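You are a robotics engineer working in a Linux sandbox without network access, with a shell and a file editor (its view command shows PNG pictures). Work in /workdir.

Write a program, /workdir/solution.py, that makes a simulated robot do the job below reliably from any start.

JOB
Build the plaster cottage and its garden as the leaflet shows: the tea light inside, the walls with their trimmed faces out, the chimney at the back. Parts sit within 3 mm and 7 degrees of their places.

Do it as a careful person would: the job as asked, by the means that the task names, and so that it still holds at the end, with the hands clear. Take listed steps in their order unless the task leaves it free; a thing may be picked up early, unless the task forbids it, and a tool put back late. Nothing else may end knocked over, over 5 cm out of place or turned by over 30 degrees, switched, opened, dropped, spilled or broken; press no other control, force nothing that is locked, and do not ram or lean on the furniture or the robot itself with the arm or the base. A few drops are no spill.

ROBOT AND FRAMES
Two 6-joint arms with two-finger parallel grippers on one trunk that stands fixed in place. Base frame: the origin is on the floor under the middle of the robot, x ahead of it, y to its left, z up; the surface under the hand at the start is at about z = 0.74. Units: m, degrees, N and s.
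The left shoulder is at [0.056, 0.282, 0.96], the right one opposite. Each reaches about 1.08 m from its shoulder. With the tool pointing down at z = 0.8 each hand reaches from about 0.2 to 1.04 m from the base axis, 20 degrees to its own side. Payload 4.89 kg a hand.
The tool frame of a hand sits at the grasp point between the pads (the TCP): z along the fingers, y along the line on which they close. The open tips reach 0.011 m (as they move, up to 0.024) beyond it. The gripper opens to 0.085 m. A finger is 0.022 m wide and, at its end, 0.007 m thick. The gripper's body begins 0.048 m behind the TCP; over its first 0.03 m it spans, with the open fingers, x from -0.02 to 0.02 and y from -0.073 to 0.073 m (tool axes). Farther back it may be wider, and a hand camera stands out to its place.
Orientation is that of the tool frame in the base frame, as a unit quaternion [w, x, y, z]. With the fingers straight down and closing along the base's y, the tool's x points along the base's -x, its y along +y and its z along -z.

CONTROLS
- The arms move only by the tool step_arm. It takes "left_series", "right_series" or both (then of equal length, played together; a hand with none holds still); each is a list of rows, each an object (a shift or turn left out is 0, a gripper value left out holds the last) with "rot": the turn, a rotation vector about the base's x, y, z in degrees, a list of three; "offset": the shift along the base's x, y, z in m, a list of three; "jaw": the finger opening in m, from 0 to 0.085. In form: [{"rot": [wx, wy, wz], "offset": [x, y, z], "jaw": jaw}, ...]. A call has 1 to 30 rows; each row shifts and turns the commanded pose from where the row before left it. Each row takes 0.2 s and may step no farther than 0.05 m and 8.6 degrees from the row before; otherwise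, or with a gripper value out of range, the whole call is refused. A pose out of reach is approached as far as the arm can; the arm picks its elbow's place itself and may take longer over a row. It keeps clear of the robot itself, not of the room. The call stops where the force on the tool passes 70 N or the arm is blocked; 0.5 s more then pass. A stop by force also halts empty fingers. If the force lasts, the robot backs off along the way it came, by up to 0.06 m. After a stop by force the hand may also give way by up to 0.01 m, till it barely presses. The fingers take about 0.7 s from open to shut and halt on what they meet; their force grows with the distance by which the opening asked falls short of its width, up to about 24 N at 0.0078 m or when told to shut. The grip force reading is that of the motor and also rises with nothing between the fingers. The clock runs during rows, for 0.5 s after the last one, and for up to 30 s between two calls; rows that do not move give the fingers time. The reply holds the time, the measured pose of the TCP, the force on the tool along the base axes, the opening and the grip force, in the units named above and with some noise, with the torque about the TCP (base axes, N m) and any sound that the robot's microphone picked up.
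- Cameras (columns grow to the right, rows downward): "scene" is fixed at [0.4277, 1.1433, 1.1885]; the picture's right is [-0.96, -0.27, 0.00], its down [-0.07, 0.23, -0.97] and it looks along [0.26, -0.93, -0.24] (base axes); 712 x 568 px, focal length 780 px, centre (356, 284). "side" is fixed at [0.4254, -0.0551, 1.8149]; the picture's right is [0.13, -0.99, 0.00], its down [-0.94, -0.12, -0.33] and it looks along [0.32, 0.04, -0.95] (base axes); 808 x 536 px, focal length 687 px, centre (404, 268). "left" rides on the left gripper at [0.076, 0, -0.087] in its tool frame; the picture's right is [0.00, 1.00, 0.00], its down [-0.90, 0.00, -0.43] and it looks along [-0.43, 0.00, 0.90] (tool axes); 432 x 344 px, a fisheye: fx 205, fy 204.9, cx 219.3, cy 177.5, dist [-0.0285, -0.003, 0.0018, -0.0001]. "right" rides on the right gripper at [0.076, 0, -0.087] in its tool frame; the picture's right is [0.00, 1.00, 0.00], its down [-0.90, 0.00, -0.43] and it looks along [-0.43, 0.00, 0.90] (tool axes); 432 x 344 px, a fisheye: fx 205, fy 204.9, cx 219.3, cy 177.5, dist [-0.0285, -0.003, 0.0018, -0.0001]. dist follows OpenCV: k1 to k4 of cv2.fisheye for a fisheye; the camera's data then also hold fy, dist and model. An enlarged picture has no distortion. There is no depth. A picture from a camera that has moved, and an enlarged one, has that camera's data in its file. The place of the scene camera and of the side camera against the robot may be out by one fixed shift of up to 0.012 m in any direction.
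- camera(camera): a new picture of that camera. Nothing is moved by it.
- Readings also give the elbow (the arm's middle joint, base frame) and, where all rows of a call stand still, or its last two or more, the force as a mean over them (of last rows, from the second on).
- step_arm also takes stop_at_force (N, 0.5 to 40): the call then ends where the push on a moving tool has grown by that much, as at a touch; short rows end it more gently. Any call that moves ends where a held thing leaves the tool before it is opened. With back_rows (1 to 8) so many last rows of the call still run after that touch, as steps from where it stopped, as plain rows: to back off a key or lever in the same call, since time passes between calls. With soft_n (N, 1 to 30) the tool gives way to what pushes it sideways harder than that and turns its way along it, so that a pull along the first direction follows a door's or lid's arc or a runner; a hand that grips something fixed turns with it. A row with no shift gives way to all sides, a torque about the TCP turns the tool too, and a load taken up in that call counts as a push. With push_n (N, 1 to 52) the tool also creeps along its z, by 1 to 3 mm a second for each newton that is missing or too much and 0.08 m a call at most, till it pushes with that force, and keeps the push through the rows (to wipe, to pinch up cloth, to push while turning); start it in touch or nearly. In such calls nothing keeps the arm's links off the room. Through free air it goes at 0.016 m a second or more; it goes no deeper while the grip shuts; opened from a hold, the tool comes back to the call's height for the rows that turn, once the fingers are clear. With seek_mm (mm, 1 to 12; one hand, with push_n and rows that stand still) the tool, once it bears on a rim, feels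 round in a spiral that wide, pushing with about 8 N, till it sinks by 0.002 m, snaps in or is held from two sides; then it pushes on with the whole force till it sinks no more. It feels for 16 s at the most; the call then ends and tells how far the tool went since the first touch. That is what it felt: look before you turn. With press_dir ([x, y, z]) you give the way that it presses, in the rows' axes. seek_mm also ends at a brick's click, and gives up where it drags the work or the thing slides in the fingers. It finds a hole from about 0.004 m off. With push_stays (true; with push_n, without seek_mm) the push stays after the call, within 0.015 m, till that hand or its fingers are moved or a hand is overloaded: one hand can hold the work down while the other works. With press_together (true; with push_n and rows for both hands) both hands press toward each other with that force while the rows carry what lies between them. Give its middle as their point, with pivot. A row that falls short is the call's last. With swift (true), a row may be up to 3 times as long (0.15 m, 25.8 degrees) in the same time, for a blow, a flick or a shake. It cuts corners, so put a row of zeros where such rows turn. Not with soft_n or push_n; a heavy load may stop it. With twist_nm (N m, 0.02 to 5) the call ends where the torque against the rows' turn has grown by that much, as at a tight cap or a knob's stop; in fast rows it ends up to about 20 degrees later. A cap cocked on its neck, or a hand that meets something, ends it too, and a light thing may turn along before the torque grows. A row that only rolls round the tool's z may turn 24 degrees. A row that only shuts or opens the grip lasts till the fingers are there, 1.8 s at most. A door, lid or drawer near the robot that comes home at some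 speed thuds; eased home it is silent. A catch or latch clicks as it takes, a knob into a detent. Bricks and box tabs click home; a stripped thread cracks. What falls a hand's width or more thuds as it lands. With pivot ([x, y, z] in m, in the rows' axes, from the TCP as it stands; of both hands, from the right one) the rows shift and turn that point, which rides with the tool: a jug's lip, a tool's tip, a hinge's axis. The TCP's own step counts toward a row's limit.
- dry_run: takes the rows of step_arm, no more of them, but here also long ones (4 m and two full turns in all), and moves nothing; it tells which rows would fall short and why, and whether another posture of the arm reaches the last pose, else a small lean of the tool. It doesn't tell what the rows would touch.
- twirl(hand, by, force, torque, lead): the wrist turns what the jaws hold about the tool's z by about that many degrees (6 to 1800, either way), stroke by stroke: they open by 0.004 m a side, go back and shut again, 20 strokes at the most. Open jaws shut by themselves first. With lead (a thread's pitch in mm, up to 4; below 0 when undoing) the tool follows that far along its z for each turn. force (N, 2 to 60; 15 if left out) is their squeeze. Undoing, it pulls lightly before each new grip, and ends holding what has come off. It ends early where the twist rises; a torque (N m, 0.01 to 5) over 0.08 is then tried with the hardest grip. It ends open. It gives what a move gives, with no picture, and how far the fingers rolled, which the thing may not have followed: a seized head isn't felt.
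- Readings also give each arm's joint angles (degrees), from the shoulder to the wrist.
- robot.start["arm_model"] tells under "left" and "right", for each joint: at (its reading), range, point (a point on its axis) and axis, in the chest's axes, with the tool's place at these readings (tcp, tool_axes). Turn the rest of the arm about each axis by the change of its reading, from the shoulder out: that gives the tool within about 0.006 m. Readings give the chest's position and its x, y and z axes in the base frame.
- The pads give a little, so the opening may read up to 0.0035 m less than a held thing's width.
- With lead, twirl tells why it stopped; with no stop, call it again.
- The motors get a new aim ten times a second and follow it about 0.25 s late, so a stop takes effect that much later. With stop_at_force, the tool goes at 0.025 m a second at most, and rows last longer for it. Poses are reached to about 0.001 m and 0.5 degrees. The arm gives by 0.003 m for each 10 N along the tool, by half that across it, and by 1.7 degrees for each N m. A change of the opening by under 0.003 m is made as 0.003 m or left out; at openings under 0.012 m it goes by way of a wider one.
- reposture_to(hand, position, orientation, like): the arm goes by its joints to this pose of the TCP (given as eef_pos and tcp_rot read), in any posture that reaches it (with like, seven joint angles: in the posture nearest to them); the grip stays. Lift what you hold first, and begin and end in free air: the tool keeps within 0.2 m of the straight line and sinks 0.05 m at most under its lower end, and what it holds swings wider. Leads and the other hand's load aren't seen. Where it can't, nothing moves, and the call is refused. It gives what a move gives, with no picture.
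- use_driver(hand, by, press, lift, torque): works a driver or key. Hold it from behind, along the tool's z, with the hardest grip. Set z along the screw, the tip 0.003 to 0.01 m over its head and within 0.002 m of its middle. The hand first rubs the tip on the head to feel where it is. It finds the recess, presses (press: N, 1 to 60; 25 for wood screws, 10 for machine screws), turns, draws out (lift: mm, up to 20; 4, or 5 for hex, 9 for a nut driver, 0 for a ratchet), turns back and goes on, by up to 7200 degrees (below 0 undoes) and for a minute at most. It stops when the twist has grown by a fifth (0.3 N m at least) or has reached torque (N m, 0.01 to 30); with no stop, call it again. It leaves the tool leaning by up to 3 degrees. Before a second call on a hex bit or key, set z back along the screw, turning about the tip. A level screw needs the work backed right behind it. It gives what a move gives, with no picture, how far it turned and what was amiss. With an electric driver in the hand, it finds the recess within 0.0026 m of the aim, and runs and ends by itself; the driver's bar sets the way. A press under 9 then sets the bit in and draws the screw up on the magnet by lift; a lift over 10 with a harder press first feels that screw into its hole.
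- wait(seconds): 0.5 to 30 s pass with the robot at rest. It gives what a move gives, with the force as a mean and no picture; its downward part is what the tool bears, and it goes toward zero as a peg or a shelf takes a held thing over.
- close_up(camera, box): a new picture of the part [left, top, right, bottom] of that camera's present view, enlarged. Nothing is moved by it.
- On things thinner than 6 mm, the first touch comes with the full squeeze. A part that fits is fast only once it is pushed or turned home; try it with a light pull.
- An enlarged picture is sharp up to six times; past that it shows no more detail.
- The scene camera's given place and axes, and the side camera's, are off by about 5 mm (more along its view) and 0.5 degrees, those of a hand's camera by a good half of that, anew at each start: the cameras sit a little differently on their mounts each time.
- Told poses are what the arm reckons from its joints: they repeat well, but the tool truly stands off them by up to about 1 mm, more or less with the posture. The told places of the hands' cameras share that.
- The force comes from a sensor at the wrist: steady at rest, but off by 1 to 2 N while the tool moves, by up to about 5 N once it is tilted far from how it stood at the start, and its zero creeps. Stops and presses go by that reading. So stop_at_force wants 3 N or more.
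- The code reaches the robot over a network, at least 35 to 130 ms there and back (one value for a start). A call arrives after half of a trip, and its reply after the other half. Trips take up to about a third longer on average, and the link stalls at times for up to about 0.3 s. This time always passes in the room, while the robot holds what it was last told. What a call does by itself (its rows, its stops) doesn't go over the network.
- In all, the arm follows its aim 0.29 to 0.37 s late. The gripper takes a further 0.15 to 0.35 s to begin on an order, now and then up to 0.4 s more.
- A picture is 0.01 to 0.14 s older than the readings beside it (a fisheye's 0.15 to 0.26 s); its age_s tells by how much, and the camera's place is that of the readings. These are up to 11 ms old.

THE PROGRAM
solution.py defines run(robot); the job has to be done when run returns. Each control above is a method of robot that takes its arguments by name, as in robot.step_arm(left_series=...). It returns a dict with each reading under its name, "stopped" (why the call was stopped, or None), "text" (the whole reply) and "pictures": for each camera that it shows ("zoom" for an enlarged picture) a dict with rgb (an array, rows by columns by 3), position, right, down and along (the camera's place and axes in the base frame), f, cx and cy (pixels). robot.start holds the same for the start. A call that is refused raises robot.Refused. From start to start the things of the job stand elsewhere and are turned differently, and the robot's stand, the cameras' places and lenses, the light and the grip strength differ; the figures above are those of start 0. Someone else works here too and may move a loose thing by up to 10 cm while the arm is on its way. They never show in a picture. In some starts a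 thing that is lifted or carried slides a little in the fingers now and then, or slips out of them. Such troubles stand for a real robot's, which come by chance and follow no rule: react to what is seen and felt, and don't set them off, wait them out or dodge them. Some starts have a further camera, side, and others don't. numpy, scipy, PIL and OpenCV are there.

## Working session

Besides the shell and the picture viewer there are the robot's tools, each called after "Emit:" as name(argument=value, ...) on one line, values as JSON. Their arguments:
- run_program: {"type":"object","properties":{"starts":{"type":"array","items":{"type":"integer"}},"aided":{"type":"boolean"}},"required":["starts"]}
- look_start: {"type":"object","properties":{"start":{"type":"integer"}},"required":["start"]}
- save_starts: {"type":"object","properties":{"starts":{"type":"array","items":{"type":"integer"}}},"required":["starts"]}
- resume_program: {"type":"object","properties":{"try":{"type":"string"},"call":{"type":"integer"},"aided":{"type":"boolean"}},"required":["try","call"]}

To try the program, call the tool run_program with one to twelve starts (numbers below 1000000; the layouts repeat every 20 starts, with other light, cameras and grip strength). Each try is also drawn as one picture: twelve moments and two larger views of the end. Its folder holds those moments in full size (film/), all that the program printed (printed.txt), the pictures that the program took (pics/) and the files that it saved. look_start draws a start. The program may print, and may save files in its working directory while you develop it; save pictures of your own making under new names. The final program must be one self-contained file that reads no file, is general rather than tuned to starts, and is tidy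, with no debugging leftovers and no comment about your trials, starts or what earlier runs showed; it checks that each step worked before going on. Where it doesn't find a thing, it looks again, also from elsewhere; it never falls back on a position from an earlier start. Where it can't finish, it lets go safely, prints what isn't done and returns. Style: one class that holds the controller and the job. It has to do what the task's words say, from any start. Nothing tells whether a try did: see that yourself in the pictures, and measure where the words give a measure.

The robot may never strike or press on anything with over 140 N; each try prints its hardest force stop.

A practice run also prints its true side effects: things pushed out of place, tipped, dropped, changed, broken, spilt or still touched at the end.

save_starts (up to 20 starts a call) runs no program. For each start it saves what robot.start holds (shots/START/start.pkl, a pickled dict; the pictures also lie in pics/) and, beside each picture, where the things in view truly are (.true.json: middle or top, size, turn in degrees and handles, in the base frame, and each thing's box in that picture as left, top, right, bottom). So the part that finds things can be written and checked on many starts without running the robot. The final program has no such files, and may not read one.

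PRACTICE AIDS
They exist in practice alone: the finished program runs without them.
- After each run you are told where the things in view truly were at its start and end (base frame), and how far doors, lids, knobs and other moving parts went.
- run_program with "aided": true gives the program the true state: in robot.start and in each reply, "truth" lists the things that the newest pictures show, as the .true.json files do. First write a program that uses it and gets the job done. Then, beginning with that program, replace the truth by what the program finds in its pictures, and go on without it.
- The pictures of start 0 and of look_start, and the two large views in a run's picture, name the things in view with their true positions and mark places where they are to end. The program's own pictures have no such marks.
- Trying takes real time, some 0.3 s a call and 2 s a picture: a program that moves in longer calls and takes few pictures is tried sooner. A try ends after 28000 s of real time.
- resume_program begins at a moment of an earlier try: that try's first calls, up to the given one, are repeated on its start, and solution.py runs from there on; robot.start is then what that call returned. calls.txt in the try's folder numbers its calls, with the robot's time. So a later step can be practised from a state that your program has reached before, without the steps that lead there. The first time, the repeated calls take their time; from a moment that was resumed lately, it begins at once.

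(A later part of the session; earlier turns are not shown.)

Emit:
run_program(starts=[163,164,165,166,167,168,169,171,172,174], aided=false)

```text
start 163: the program ran to its end; ended at 680 s after 376 calls; force stops 0; side effects: none; picture: runs/056_start163/film.png
truly, at the start (base frame, m): garden base middle [0.764, -0.179, 0.748], turned 88.0 degrees; door gable middle [0.74, 0.182, 0.797], turned -108.0 degrees; heart gable middle [0.706, 0.075, 0.797], turned -108.0 degrees; window wall middle [0.678, 0.202, 0.776], turned -108.0 degrees; picket fence middle [0.616, 0.222, 0.768], turned -108.0 degrees; window wall middle [0.644, 0.095, 0.776], turned -108.0 degrees; picket fence middle [0.582, 0.115, 0.768], turned -108.0 degrees; cottage roof middle [0.778, -0.434, 0.78], turned -62.0 degrees; chimney middle [0.947, -0.576, 0.754], turned 87.0 degrees; battery tea light middle [0.584, -0.174, 0.758], turned 173.0 degrees; garden tree middle [0.584, -0.436, 0.772], turned -5.0 degrees; garden tree middle [0.657, -0.544, 0.772], turned 121.0 degrees; toadstool middle [0.54, -0.38, 0.758], turned -143.0 degrees; pond frog middle [0.626, -0.043, 0.746], turned 62.0 degrees; panel rack middle [0.661, 0.149, 0.748], turned -108.0 degrees
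truly, at the end (base frame, m): garden base middle [0.764, -0.179, 0.748], turned 87.0 degrees; door gable middle [0.776, -0.18, 0.797], turned 87.0 degrees; heart gable middle [0.695, -0.175, 0.798], turned -93.0 degrees; window wall middle [0.738, -0.142, 0.776], turned 177.0 degrees; picket fence middle [0.837, -0.13, 0.768], turned 87.0 degrees; window wall middle [0.734, -0.213, 0.776], turned -2.0 degrees; picket fence middle [0.831, -0.235, 0.768], turned 87.0 degrees; cottage roof middle [0.736, -0.177, 0.835], turned 87.0 degrees; chimney middle [0.701, -0.175, 0.879], turned 86.0 degrees; battery tea light middle [0.735, -0.177, 0.765], turned 171.0 degrees; garden tree middle [0.707, -0.261, 0.78], turned 76.0 degrees; garden tree middle [0.716, -0.09, 0.78], turned 73.0 degrees; toadstool middle [0.781, -0.259, 0.766], turned -41.0 degrees; pond frog middle [0.787, -0.102, 0.758], turned 84.0 degrees; mini sanding block middle [0.56, 0.64, 0.748], turned -78.0 degrees; gift butterfly cast middle [0.627, 0.51, 0.746], turned -110.0 degrees
left tree: the tree isn't where it was
The cottage and its garden are built.

start 164: the program ran to its end; ended at 718 s after 415 calls; force stops 0; side effects: none; picture: runs/056_start164/film.png
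truly, at the start (base frame, m): garden base middle [0.836, -0.141, 0.748], turned -93.0 degrees; door gable middle [0.879, 0.207, 0.797], turned -105.0 degrees; heart gable middle [0.849, 0.099, 0.797], turned -105.0 degrees; window wall middle [0.816, 0.224, 0.776], turned -105.0 degrees; picket fence middle [0.753, 0.242, 0.768], turned -105.0 degrees; window wall middle [0.786, 0.116, 0.776], turned -105.0 degrees; picket fence middle [0.724, 0.134, 0.768], turned -105.0 degrees; cottage roof middle [0.749, -0.543, 0.78], turned 109.0 degrees; chimney middle [0.869, -0.319, 0.754], turned -176.0 degrees; battery tea light middle [0.651, 0.068, 0.758], turned -4.0 degrees; garden tree middle [0.68, -0.043, 0.772], turned -15.0 degrees; garden tree middle [0.811, -0.336, 0.772], turned 23.0 degrees; toadstool middle [0.68, -0.301, 0.758], turned -163.0 degrees; pond frog middle [0.856, -0.403, 0.746], turned 93.0 degrees; panel rack middle [0.801, 0.17, 0.748], turned -105.0 degrees; gift bow cast middle [0.677, 0.421, 0.746], turned -75.0 degrees
truly, at the end (base frame, m): garden base middle [0.836, -0.141, 0.748], turned -93.0 degrees; door gable middle [0.824, -0.141, 0.798], turned -92.0 degrees; heart gable middle [0.905, -0.145, 0.797], turned 88.0 degrees; window wall middle [0.863, -0.178, 0.776], turned -2.0 degrees; picket fence middle [0.764, -0.19, 0.768], turned -92.0 degrees; window wall middle [0.866, -0.107, 0.776], turned 178.0 degrees; picket fence middle [0.769, -0.085, 0.768], turned -93.0 degrees; cottage roof middle [0.863, -0.143, 0.835], turned -93.0 degrees; chimney middle [0.897, -0.145, 0.879], turned 177.0 degrees; battery tea light middle [0.864, -0.143, 0.765], turned -22.0 degrees; garden tree middle [0.893, -0.058, 0.78], turned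 28.0 degrees; garden tree middle [0.884, -0.23, 0.78], turned 111.0 degrees; toadstool middle [0.818, -0.06, 0.766], turned 104.0 degrees; pond frog middle [0.814, -0.219, 0.758], turned -95.0 degrees; mini sanding block middle [0.61, 0.64, 0.748], turned -78.0 degrees
The cottage and its garden are built.

start 165: the program ran to its end; ended at 708 s after 403 calls; force stops 0; side effects: none; picture: runs/056_start165/film.png
truly, at the start (base frame, m): garden base middle [0.875, -0.189, 0.748], turned -93.0 degrees; door gable middle [0.826, 0.137, 0.797], turned -84.0 degrees; heart gable middle [0.837, 0.025, 0.797], turned -84.0 degrees; window wall middle [0.761, 0.13, 0.776], turned -84.0 degrees; picket fence middle [0.696, 0.123, 0.768], turned -84.0 degrees; window wall middle [0.773, 0.018, 0.776], turned -84.0 degrees; picket fence middle [0.708, 0.011, 0.768], turned -84.0 degrees; cottage roof middle [0.829, -0.416, 0.78], turned 35.0 degrees; chimney middle [1.014, -0.517, 0.754], turned -43.0 degrees; battery tea light middle [0.735, -0.226, 0.758], turned -119.0 degrees; garden tree middle [0.863, -0.618, 0.772], turned -65.0 degrees; garden tree middle [0.613, -0.345, 0.772], turned -149.0 degrees; toadstool middle [0.676, -0.365, 0.758], turned -84.0 degrees; pond frog middle [0.646, -0.453, 0.746], turned 68.0 degrees; panel rack middle [0.767, 0.074, 0.748], turned -84.0 degrees; gift bow cast middle [0.727, 0.371, 0.746], turned -75.0 degrees
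truly, at the end (base frame, m): garden base middle [0.876, -0.189, 0.748], turned -92.0 degrees; door gable middle [0.864, -0.189, 0.797], turned -93.0 degrees; heart gable middle [0.944, -0.192, 0.797], turned 87.0 degrees; window wall middle [0.903, -0.226, 0.776], turned -2.0 degrees; picket fence middle [0.808, -0.134, 0.768], turned -93.0 degrees; window wall middle [0.906, -0.156, 0.776], turned 178.0 degrees; picket fence middle [0.803, -0.239, 0.768], turned -92.0 degrees; cottage roof middle [0.904, -0.19, 0.834], turned -93.0 degrees; chimney middle [0.938, -0.192, 0.878], turned -3.0 degrees; battery tea light middle [0.903, -0.19, 0.765], turned -107.0 degrees; garden tree middle [0.925, -0.277, 0.78], turned 41.0 degrees; garden tree middle [0.932, -0.105, 0.78], turned 88.0 degrees; toadstool middle [0.858, -0.107, 0.766], turned -176.0 degrees; pond frog middle [0.854, -0.266, 0.758], turned -94.0 degrees
The cottage and its garden are built.

start 166: the program ran to its end; ended at 656 s after 369 calls; force stops 0; side effects: none; picture: runs/056_start166/film.png
truly, at the start (base frame, m): garden base middle [0.725, -0.013, 0.748], turned -2.0 degrees; door gable middle [0.86, 0.31, 0.797], turned -96.0 degrees; heart gable middle [0.848, 0.199, 0.797], turned -96.0 degrees; window wall middle [0.795, 0.317, 0.776], turned -96.0 degrees; picket fence middle [0.73, 0.324, 0.768], turned -96.0 degrees; window wall middle [0.783, 0.206, 0.776], turned -96.0 degrees; picket fence middle [0.718, 0.213, 0.768], turned -96.0 degrees; cottage roof middle [0.717, -0.272, 0.78], turned -132.0 degrees; chimney middle [0.805, -0.154, 0.754], turned 63.0 degrees; battery tea light middle [0.564, 0.094, 0.758], turned 42.0 degrees; garden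 tree middle [0.536, -0.331, 0.772], turned 139.0 degrees; garden tree middle [0.592, -0.482, 0.772], turned 83.0 degrees; toadstool middle [0.608, 0.19, 0.758], turned -73.0 degrees; pond frog middle [0.574, -0.154, 0.746], turned 106.0 degrees; gift bow cast middle [0.627, 0.521, 0.746], turned -75.0 degrees; gift heart cast middle [0.711, 0.523, 0.746], turned -50.0 degrees
truly, at the end (base frame, m): garden base middle [0.725, -0.013, 0.748], turned -2.0 degrees; door gable middle [0.725, -0.025, 0.797], turned -2.0 degrees; heart gable middle [0.727, 0.056, 0.797], turned 178.0 degrees; window wall middle [0.761, 0.014, 0.776], turned 88.0 degrees; picket fence middle [0.775, -0.085, 0.768], turned -2.0 degrees; window wall middle [0.69, 0.016, 0.776], turned -92.0 degrees; picket fence middle [0.671, -0.081, 0.768], turned -2.0 degrees; cottage roof middle [0.726, 0.014, 0.835], turned -2.0 degrees; chimney middle [0.726, 0.048, 0.879], turned 88.0 degrees; battery tea light middle [0.725, 0.016, 0.765], turned 40.0 degrees; garden tree middle [0.641, 0.041, 0.78], turned 137.0 degrees; garden tree middle [0.813, 0.036, 0.78], turned 127.0 degrees; toadstool middle [0.644, -0.032, 0.766], turned -120.0 degrees; pond frog middle [0.803, -0.033, 0.758], turned -3.0 degrees; gift bow cast middle [0.627, 0.521, 0.746], turned -75.0 degrees; gift butterfly cast middle [0.627, 0.61, 0.746], turned -110.0 degrees
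The cottage and its garden are built.

start 167: the program ran to its end; ended at 677 s after 407 calls; force stops 0; side effects: none; picture: runs/056_start167/film.png
truly, at the start (base frame, m): garden base middle [0.794, -0.128, 0.748], turned -83.0 degrees; door gable middle [0.863, 0.281, 0.797], turned -86.0 degrees; heart gable middle [0.871, 0.17, 0.797], turned -86.0 degrees; window wall middle [0.799, 0.277, 0.776], turned -86.0 degrees; picket fence middle [0.734, 0.272, 0.768], turned -86.0 degrees; window wall middle [0.806, 0.165, 0.776], turned -86.0 degrees; picket fence middle [0.742, 0.16, 0.768], turned -86.0 degrees; cottage roof middle [0.836, -0.545, 0.78], turned 93.0 degrees; chimney middle [0.857, -0.397, 0.754], turned 24.0 degrees; battery tea light middle [0.573, 0.051, 0.758], turned -57.0 degrees; garden tree middle [0.85, -0.286, 0.772], turned 87.0 degrees; garden tree middle [0.724, -0.425, 0.772], turned 149.0 degrees; toadstool middle [0.652, -0.098, 0.758], turned 113.0 degrees; pond frog middle [0.646, -0.341, 0.746], turned -159.0 degrees; gift bow cast middle [0.677, 0.471, 0.746], turned -75.0 degrees; panel rack middle [0.803, 0.221, 0.748], turned -86.0 degrees
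truly, at the end (base frame, m): garden base middle [0.794, -0.128, 0.748], turned -82.0 degrees; door gable middle [0.782, -0.13, 0.797], turned -82.0 degrees; heart gable middle [0.862, -0.12, 0.797], turned 98.0 degrees; window wall middle [0.816, -0.09, 0.776], turned -172.0 degrees; picket fence middle [0.731, -0.189, 0.768], turned -82.0 degrees; window wall middle [0.826, -0.159, 0.776], turned 8.0 degrees; picket fence middle [0.717, -0.086, 0.768], turned -82.0 degrees; cottage roof middle [0.821, -0.125, 0.835], turned -82.0 degrees; chimney middle [0.855, -0.121, 0.878], turned 8.0 degrees; battery tea light middle [0.821, -0.124, 0.765], turned -79.0 degrees; garden tree middle [0.856, -0.207, 0.78], turned 169.0 degrees; garden tree middle [0.833, -0.036, 0.78], turned -127.0 degrees; toadstool middle [0.761, -0.052, 0.766], turned 16.0 degrees; pond frog middle [0.786, -0.209, 0.758], turned -85.0 degrees
left fence: the fence isn't where it was
The cottage and its garden are built.

start 168: the program ran to its end; ended at 725 s after 404 calls; force stops 0; side effects: none; picture: runs/056_start168/film.png
truly, at the start (base frame, m): garden base middle [0.799, -0.12, 0.748], turned -86.0 degrees; door gable middle [0.87, 0.185, 0.797], turned -87.0 degrees; heart gable middle [0.877, 0.074, 0.797], turned -87.0 degrees; window wall middle [0.805, 0.181, 0.776], turned -87.0 degrees; picket fence middle [0.74, 0.178, 0.768], turned -87.0 degrees; window wall middle [0.812, 0.07, 0.776], turned -87.0 degrees; picket fence middle [0.747, 0.066, 0.768], turned -87.0 degrees; cottage roof middle [0.86, -0.563, 0.78], turned 58.0 degrees; chimney middle [0.855, -0.286, 0.754], turned 106.0 degrees; battery tea light middle [0.607, -0.048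, 0.758], turned -62.0 degrees; garden tree middle [0.728, -0.525, 0.772], turned 78.0 degrees; garden tree middle [0.698, -0.34, 0.772], turned 40.0 degrees; toadstool middle [0.665, -0.022, 0.758], turned -94.0 degrees; pond frog middle [0.657, -0.155, 0.746], turned 180.0 degrees; gift bow cast middle [0.677, 0.421, 0.746], turned -75.0 degrees; gift heart cast middle [0.761, 0.423, 0.746], turned -50.0 degrees
truly, at the end (base frame, m): garden base middle [0.799, -0.12, 0.748], turned -86.0 degrees; door gable middle [0.787, -0.121, 0.797], turned -86.0 degrees; heart gable middle [0.867, -0.115, 0.797], turned 94.0 degrees; window wall middle [0.825, -0.083, 0.776], turned -176.0 degrees; picket fence middle [0.734, -0.177, 0.768], turned -86.0 degrees; window wall middle [0.83, -0.153, 0.776], turned 4.0 degrees; picket fence middle [0.726, -0.074, 0.768], turned -86.0 degrees; cottage roof middle [0.827, -0.118, 0.835], turned -86.0 degrees; chimney middle [0.861, -0.116, 0.879], turned 94.0 degrees; battery tea light middle [0.827, -0.118, 0.765], turned -57.0 degrees; garden tree middle [0.858, -0.202, 0.78], turned 172.0 degrees; garden tree middle [0.844, -0.03, 0.78], turned -31.0 degrees; toadstool middle [0.771, -0.042, 0.766], turned 150.0 degrees; pond frog middle [0.786, -0.199, 0.758], turned -88.0 degrees; mini sanding block middle [0.61, 0.64, 0.748], turned -78.0 degrees
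left fence: the fence isn't where it was
The cottage and its garden are built.

start 169: the program ran to its end; ended at 612 s after 365 calls; force stops 0; side effects: none; picture: runs/056_start169/film.png
truly, at the start (base frame, m): garden base middle [0.731, -0.111, 0.748], turned 1.0 degrees; door gable middle [0.777, 0.247, 0.797], turned -95.0 degrees; heart gable middle [0.768, 0.136, 0.797], turned -95.0 degrees; window wall middle [0.712, 0.253, 0.776], turned -95.0 degrees; picket fence middle [0.647, 0.258, 0.768], turned -95.0 degrees; window wall middle [0.703, 0.141, 0.776], turned -95.0 degrees; picket fence middle [0.638, 0.147, 0.768], turned -95.0 degrees; cottage roof middle [0.695, -0.492, 0.78], turned -143.0 degrees; chimney middle [0.887, -0.463, 0.754], turned -172.0 degrees; battery tea light middle [0.548, -0.039, 0.758], turned 23.0 degrees; garden tree middle [0.818, -0.26, 0.772], turned 94.0 degrees; garden tree middle [0.738, -0.283, 0.772], turned -131.0 degrees; toadstool middle [0.563, -0.154, 0.758], turned 103.0 degrees; pond frog middle [0.57, -0.214, 0.746], turned -89.0 degrees; panel rack middle [0.708, 0.197, 0.748], turned -95.0 degrees; gift bow cast middle [0.627, 0.471, 0.746], turned -75.0 degrees
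truly, at the end (base frame, m): garden base middle [0.73, -0.11, 0.748], turned 1.0 degrees; door gable middle [0.731, -0.123, 0.797], turned 1.0 degrees; heart gable middle [0.729, -0.042, 0.797], turned -178.0 degrees; window wall middle [0.764, -0.081, 0.776], turned 92.0 degrees; picket fence middle [0.784, -0.18, 0.768], turned 2.0 degrees; window wall middle [0.695, -0.083, 0.776], turned -88.0 degrees; picket fence middle [0.68, -0.182, 0.768], turned 2.0 degrees; cottage roof middle [0.73, -0.083, 0.835], turned 2.0 degrees; chimney middle [0.728, -0.049, 0.879], turned -179.0 degrees; battery tea light middle [0.729, -0.083, 0.765], turned 26.0 degrees; garden tree middle [0.816, -0.057, 0.78], turned 127.0 degrees; garden tree middle [0.643, -0.061, 0.78], turned -130.0 degrees; toadstool middle [0.651, -0.135, 0.766], turned 90.0 degrees; pond frog middle [0.808, -0.127, 0.758], turned -1.0 degrees; gift bow cast middle [0.627, 0.471, 0.746], turned -75.0 degrees; gift butterfly cast middle [0.627, 0.56, 0.746], turned -110.0 degrees
The cottage and its garden are built.

start 171: the program ran to its end; ended at 851 s after 500 calls; force stops 0; side effects: none; picture: runs/056_start171/film.png
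truly, at the start (base frame, m): garden base middle [0.82, -0.218, 0.748], turned -86.0 degrees; door gable middle [0.876, 0.063, 0.797], turned -121.0 degrees; heart gable middle [0.818, -0.033, 0.797], turned -121.0 degrees; window wall middle [0.82, 0.097, 0.776], turned -121.0 degrees; picket fence middle [0.765, 0.131, 0.768], turned -121.0 degrees; window wall middle [0.762, 0.001, 0.776], turned -121.0 degrees; picket fence middle [0.706, 0.035, 0.768], turned -121.0 degrees; cottage roof middle [0.767, -0.477, 0.78], turned -22.0 degrees; chimney middle [0.72, -0.647, 0.754], turned -120.0 degrees; battery tea light middle [0.683, -0.226, 0.758], turned 104.0 degrees; garden tree middle [0.911, -0.674, 0.772], turned -177.0 degrees; garden tree middle [0.598, -0.61, 0.772], turned -60.0 degrees; toadstool middle [0.619, 0.099, 0.758], turned 100.0 degrees; pond frog middle [0.602, -0.189, 0.746], turned -174.0 degrees; gift bow cast middle [0.677, 0.321, 0.746], turned -75.0 degrees; gift heart cast middle [0.761, 0.324, 0.746], turned -50.0 degrees
truly, at the end (base frame, m): garden base middle [0.822, -0.217, 0.748], turned -87.0 degrees; door gable middle [0.809, -0.217, 0.797], turned -87.0 degrees; heart gable middle [0.889, -0.213, 0.797], turned 93.0 degrees; window wall middle [0.851, -0.25, 0.776], turned 3.0 degrees; picket fence middle [0.754, -0.273, 0.768], turned -87.0 degrees; window wall middle [0.847, -0.18, 0.776], turned -177.0 degrees; picket fence middle [0.748, -0.169, 0.768], turned -87.0 degrees; cottage roof middle [0.849, -0.215, 0.835], turned -87.0 degrees; chimney middle [0.884, -0.214, 0.879], turned -87.0 degrees; battery tea light middle [0.849, -0.216, 0.765], turned 107.0 degrees; garden tree middle [0.878, -0.299, 0.78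], turned -69.0 degrees; garden tree middle [0.869, -0.127, 0.78], turned 35.0 degrees; toadstool middle [0.796, -0.138, 0.766], turned -22.0 degrees; pond frog middle [0.807, -0.295, 0.758], turned -89.0 degrees; mini sanding block middle [0.61, 0.54, 0.748], turned -78.0 degrees
frog: the frog doesn't go into its place
frog: the frog isn't where it was
The cottage and its garden are built.

start 172: the program ran to its end; ended at 830 s after 454 calls; force stops 0; side effects: none; picture: runs/056_start172/film.png
truly, at the start (base frame, m): garden base middle [0.825, -0.122, 0.748], turned -89.0 degrees; door gable middle [0.843, 0.224, 0.797], turned -70.0 degrees; heart gable middle [0.881, 0.118, 0.797], turned -70.0 degrees; window wall middle [0.782, 0.202, 0.776], turned -70.0 degrees; picket fence middle [0.721, 0.18, 0.768], turned -70.0 degrees; window wall middle [0.82, 0.097, 0.776], turned -70.0 degrees; picket fence middle [0.758, 0.075, 0.768], turned -70.0 degrees; cottage roof middle [0.986, -0.615, 0.78], turned 168.0 degrees; chimney middle [0.978, -0.432, 0.754], turned 175.0 degrees; battery tea light middle [0.671, -0.156, 0.758], turned 124.0 degrees; garden tree middle [0.88, -0.303, 0.772], turned -10.0 degrees; garden tree middle [0.901, -0.489, 0.772], turned -160.0 degrees; toadstool middle [0.956, -0.009, 0.758], turned 135.0 degrees; pond frog middle [0.848, -0.405, 0.746], turned 142.0 degrees; panel rack middle [0.801, 0.149, 0.748], turned -70.0 degrees; gift bow cast middle [0.727, 0.421, 0.746], turned -75.0 degrees
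truly, at the end (base frame, m): garden base middle [0.825, -0.122, 0.748], turned -89.0 degrees; door gable middle [0.813, -0.122, 0.797], turned -88.0 degrees; heart gable middle [0.894, -0.12, 0.797], turned 91.0 degrees; window wall middle [0.852, -0.087, 0.776], turned -178.0 degrees; picket fence middle [0.757, -0.176, 0.768], turned -89.0 degrees; window wall middle [0.854, -0.157, 0.776], turned 2.0 degrees; picket fence middle [0.754, -0.072, 0.768], turned -89.0 degrees; cottage roof middle [0.853, -0.121, 0.834], turned -89.0 degrees; chimney middle [0.887, -0.121, 0.878], turned -179.0 degrees; battery tea light middle [0.854, -0.121, 0.765], turned 126.0 degrees; garden tree middle [0.88, -0.208, 0.78], turned 85.0 degrees; garden tree middle [0.876, -0.035, 0.78], turned -84.0 degrees; toadstool middle [0.801, -0.042, 0.766], turned 47.0 degrees; pond frog middle [0.809, -0.199, 0.758], turned -90.0 degrees
right wall: the arm was stopped in row 5 (right hand): the held thing left the tool; the commanded pose is now the measured one
left tree: the arm was stopped in row 6 (right hand): the held thing left the tool; the commanded pose is now the measured one
The cottage and its garden are built.

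start 174: the program ran to its end; ended at 671 s after 385 calls; force stops 0; side effects: none; picture: runs/056_start174/film.png
truly, at the start (base frame, m): garden base middle [0.856, -0.243, 0.748], turned -86.0 degrees; door gable middle [0.914, 0.096, 0.797], turned -110.0 degrees; heart gable middle [0.875, -0.009, 0.797], turned -110.0 degrees; window wall middle [0.853, 0.119, 0.776], turned -110.0 degrees; picket fence middle [0.792, 0.142, 0.768], turned -110.0 degrees; window wall middle [0.814, 0.014, 0.776], turned -110.0 degrees; picket fence middle [0.753, 0.036, 0.768], turned -110.0 degrees; cottage roof middle [0.854, -0.567, 0.78], turned -180.0 degrees; chimney middle [0.877, -0.722, 0.754], turned -4.0 degrees; battery tea light middle [0.651, -0.265, 0.758], turned 174.0 degrees; garden tree middle [0.943, -0.399, 0.772], turned 79.0 degrees; garden tree middle [1.039, -0.421, 0.772], turned -152.0 degrees; toadstool middle [0.655, -0.4, 0.758], turned 93.0 degrees; pond frog middle [0.674, -0.51, 0.746], turned 148.0 degrees; gift bow cast middle [0.727, 0.321, 0.746], turned -75.0 degrees; panel rack middle [0.834, 0.066, 0.748], turned -110.0 degrees
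truly, at the end (base frame, m): garden base middle [0.857, -0.244, 0.748], turned -86.0 degrees; door gable middle [0.844, -0.245, 0.797], turned -86.0 degrees; heart gable middle [0.924, -0.239, 0.797], turned 94.0 degrees; window wall middle [0.886, -0.277, 0.776], turned 4.0 degrees; picket fence middle [0.79, -0.301, 0.768], turned -86.0 degrees; window wall middle [0.882, -0.207, 0.776], turned -176.0 degrees; picket fence middle [0.784, -0.197, 0.768], turned -86.0 degrees; cottage roof middle [0.884, -0.242, 0.834], turned -86.0 degrees; chimney middle [0.918, -0.24, 0.878], turned 95.0 degrees; battery tea light middle [0.885, -0.242, 0.765], turned 178.0 degrees; garden tree middle [0.902, -0.155, 0.78], turned 8.0 degrees; garden tree middle [0.914, -0.326, 0.78], turned -115.0 degrees; toadstool middle [0.829, -0.166, 0.766], turned 22.0 degrees; pond frog middle [0.842, -0.323, 0.758], turned -89.0 degrees; mini sanding block middle [0.66, 0.54, 0.748], turned -78.0 degrees
right tree: the arm was stopped in row 4 (right hand): the held thing left the tool; the commanded pose is now the measured one
The cottage and its garden are built.
```

```bash
cd /workdir && ls runs/056_start163 runs/056_start163/film; cat chk.py
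```

```text
runs/056_start163:
calls.txt
film
film.png
pics
printed.txt
solution.py

runs/056_start163/film:
00_0s.png
01_24s.png
02_46s.png
03_88s.png
04_125s.png
05_161s.png
06_200s.png
07_251s.png
08_316s.png
09_454s.png
10_571s.png
11_680s.png
# last known truth of each part against its place on the base
import sys
from dev import *
def check(ts):
    base=[t for t in ts if t['name']=='garden base'][0]; B=upright(*base['centre'][:2],TABLE,base['yaw']*DEG); out=[]
    for name,(kind,x,y,z,yaw) in PLACES.items():
        goal=B@upright(x*MM,y*MM,z*MM,yaw*DEG); c=carry(goal,SHAPES[kind].middle)
        cand=[t for t in ts if NAMES.get(t['name'])==kind]
        if not cand: continue
        t=min(cand,key=lambda t:length(c-t['centre'])); e=B[:3,:3].T@(np.array(t['centre'])-c)*1000
        a=wrap(t['yaw']*DEG-heading(goal),period(kind) or 1e-9)/DEG
        out.append((name,e,a,t.get('tilt',0)))
    return out
if __name__=='__main__':
  for d in sorted(glob.glob(f'runs/{sys.argv[1]}_start*'),key=lambda d:int(d.split('start')[1])):
    fs=sorted(glob.glob(d+'/v*.pkl')); seen={}
    for f in fs[-12:]:
        ts=load(f)['truth']
        if any(t['name']=='garden base' for t in ts):
            for name,e,a,tilt in check(ts):
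                if length(e)<25 or name not in seen: seen[name]=(e,a,tilt)
    print(d.split('start')[1],'|','; '.join(f'{n} {np.round(e,1)} {a:.0f} t{t}' for n,(e,a,t) in seen.items() if length(e)>2.0 or abs(a)>4 or t>2))
```

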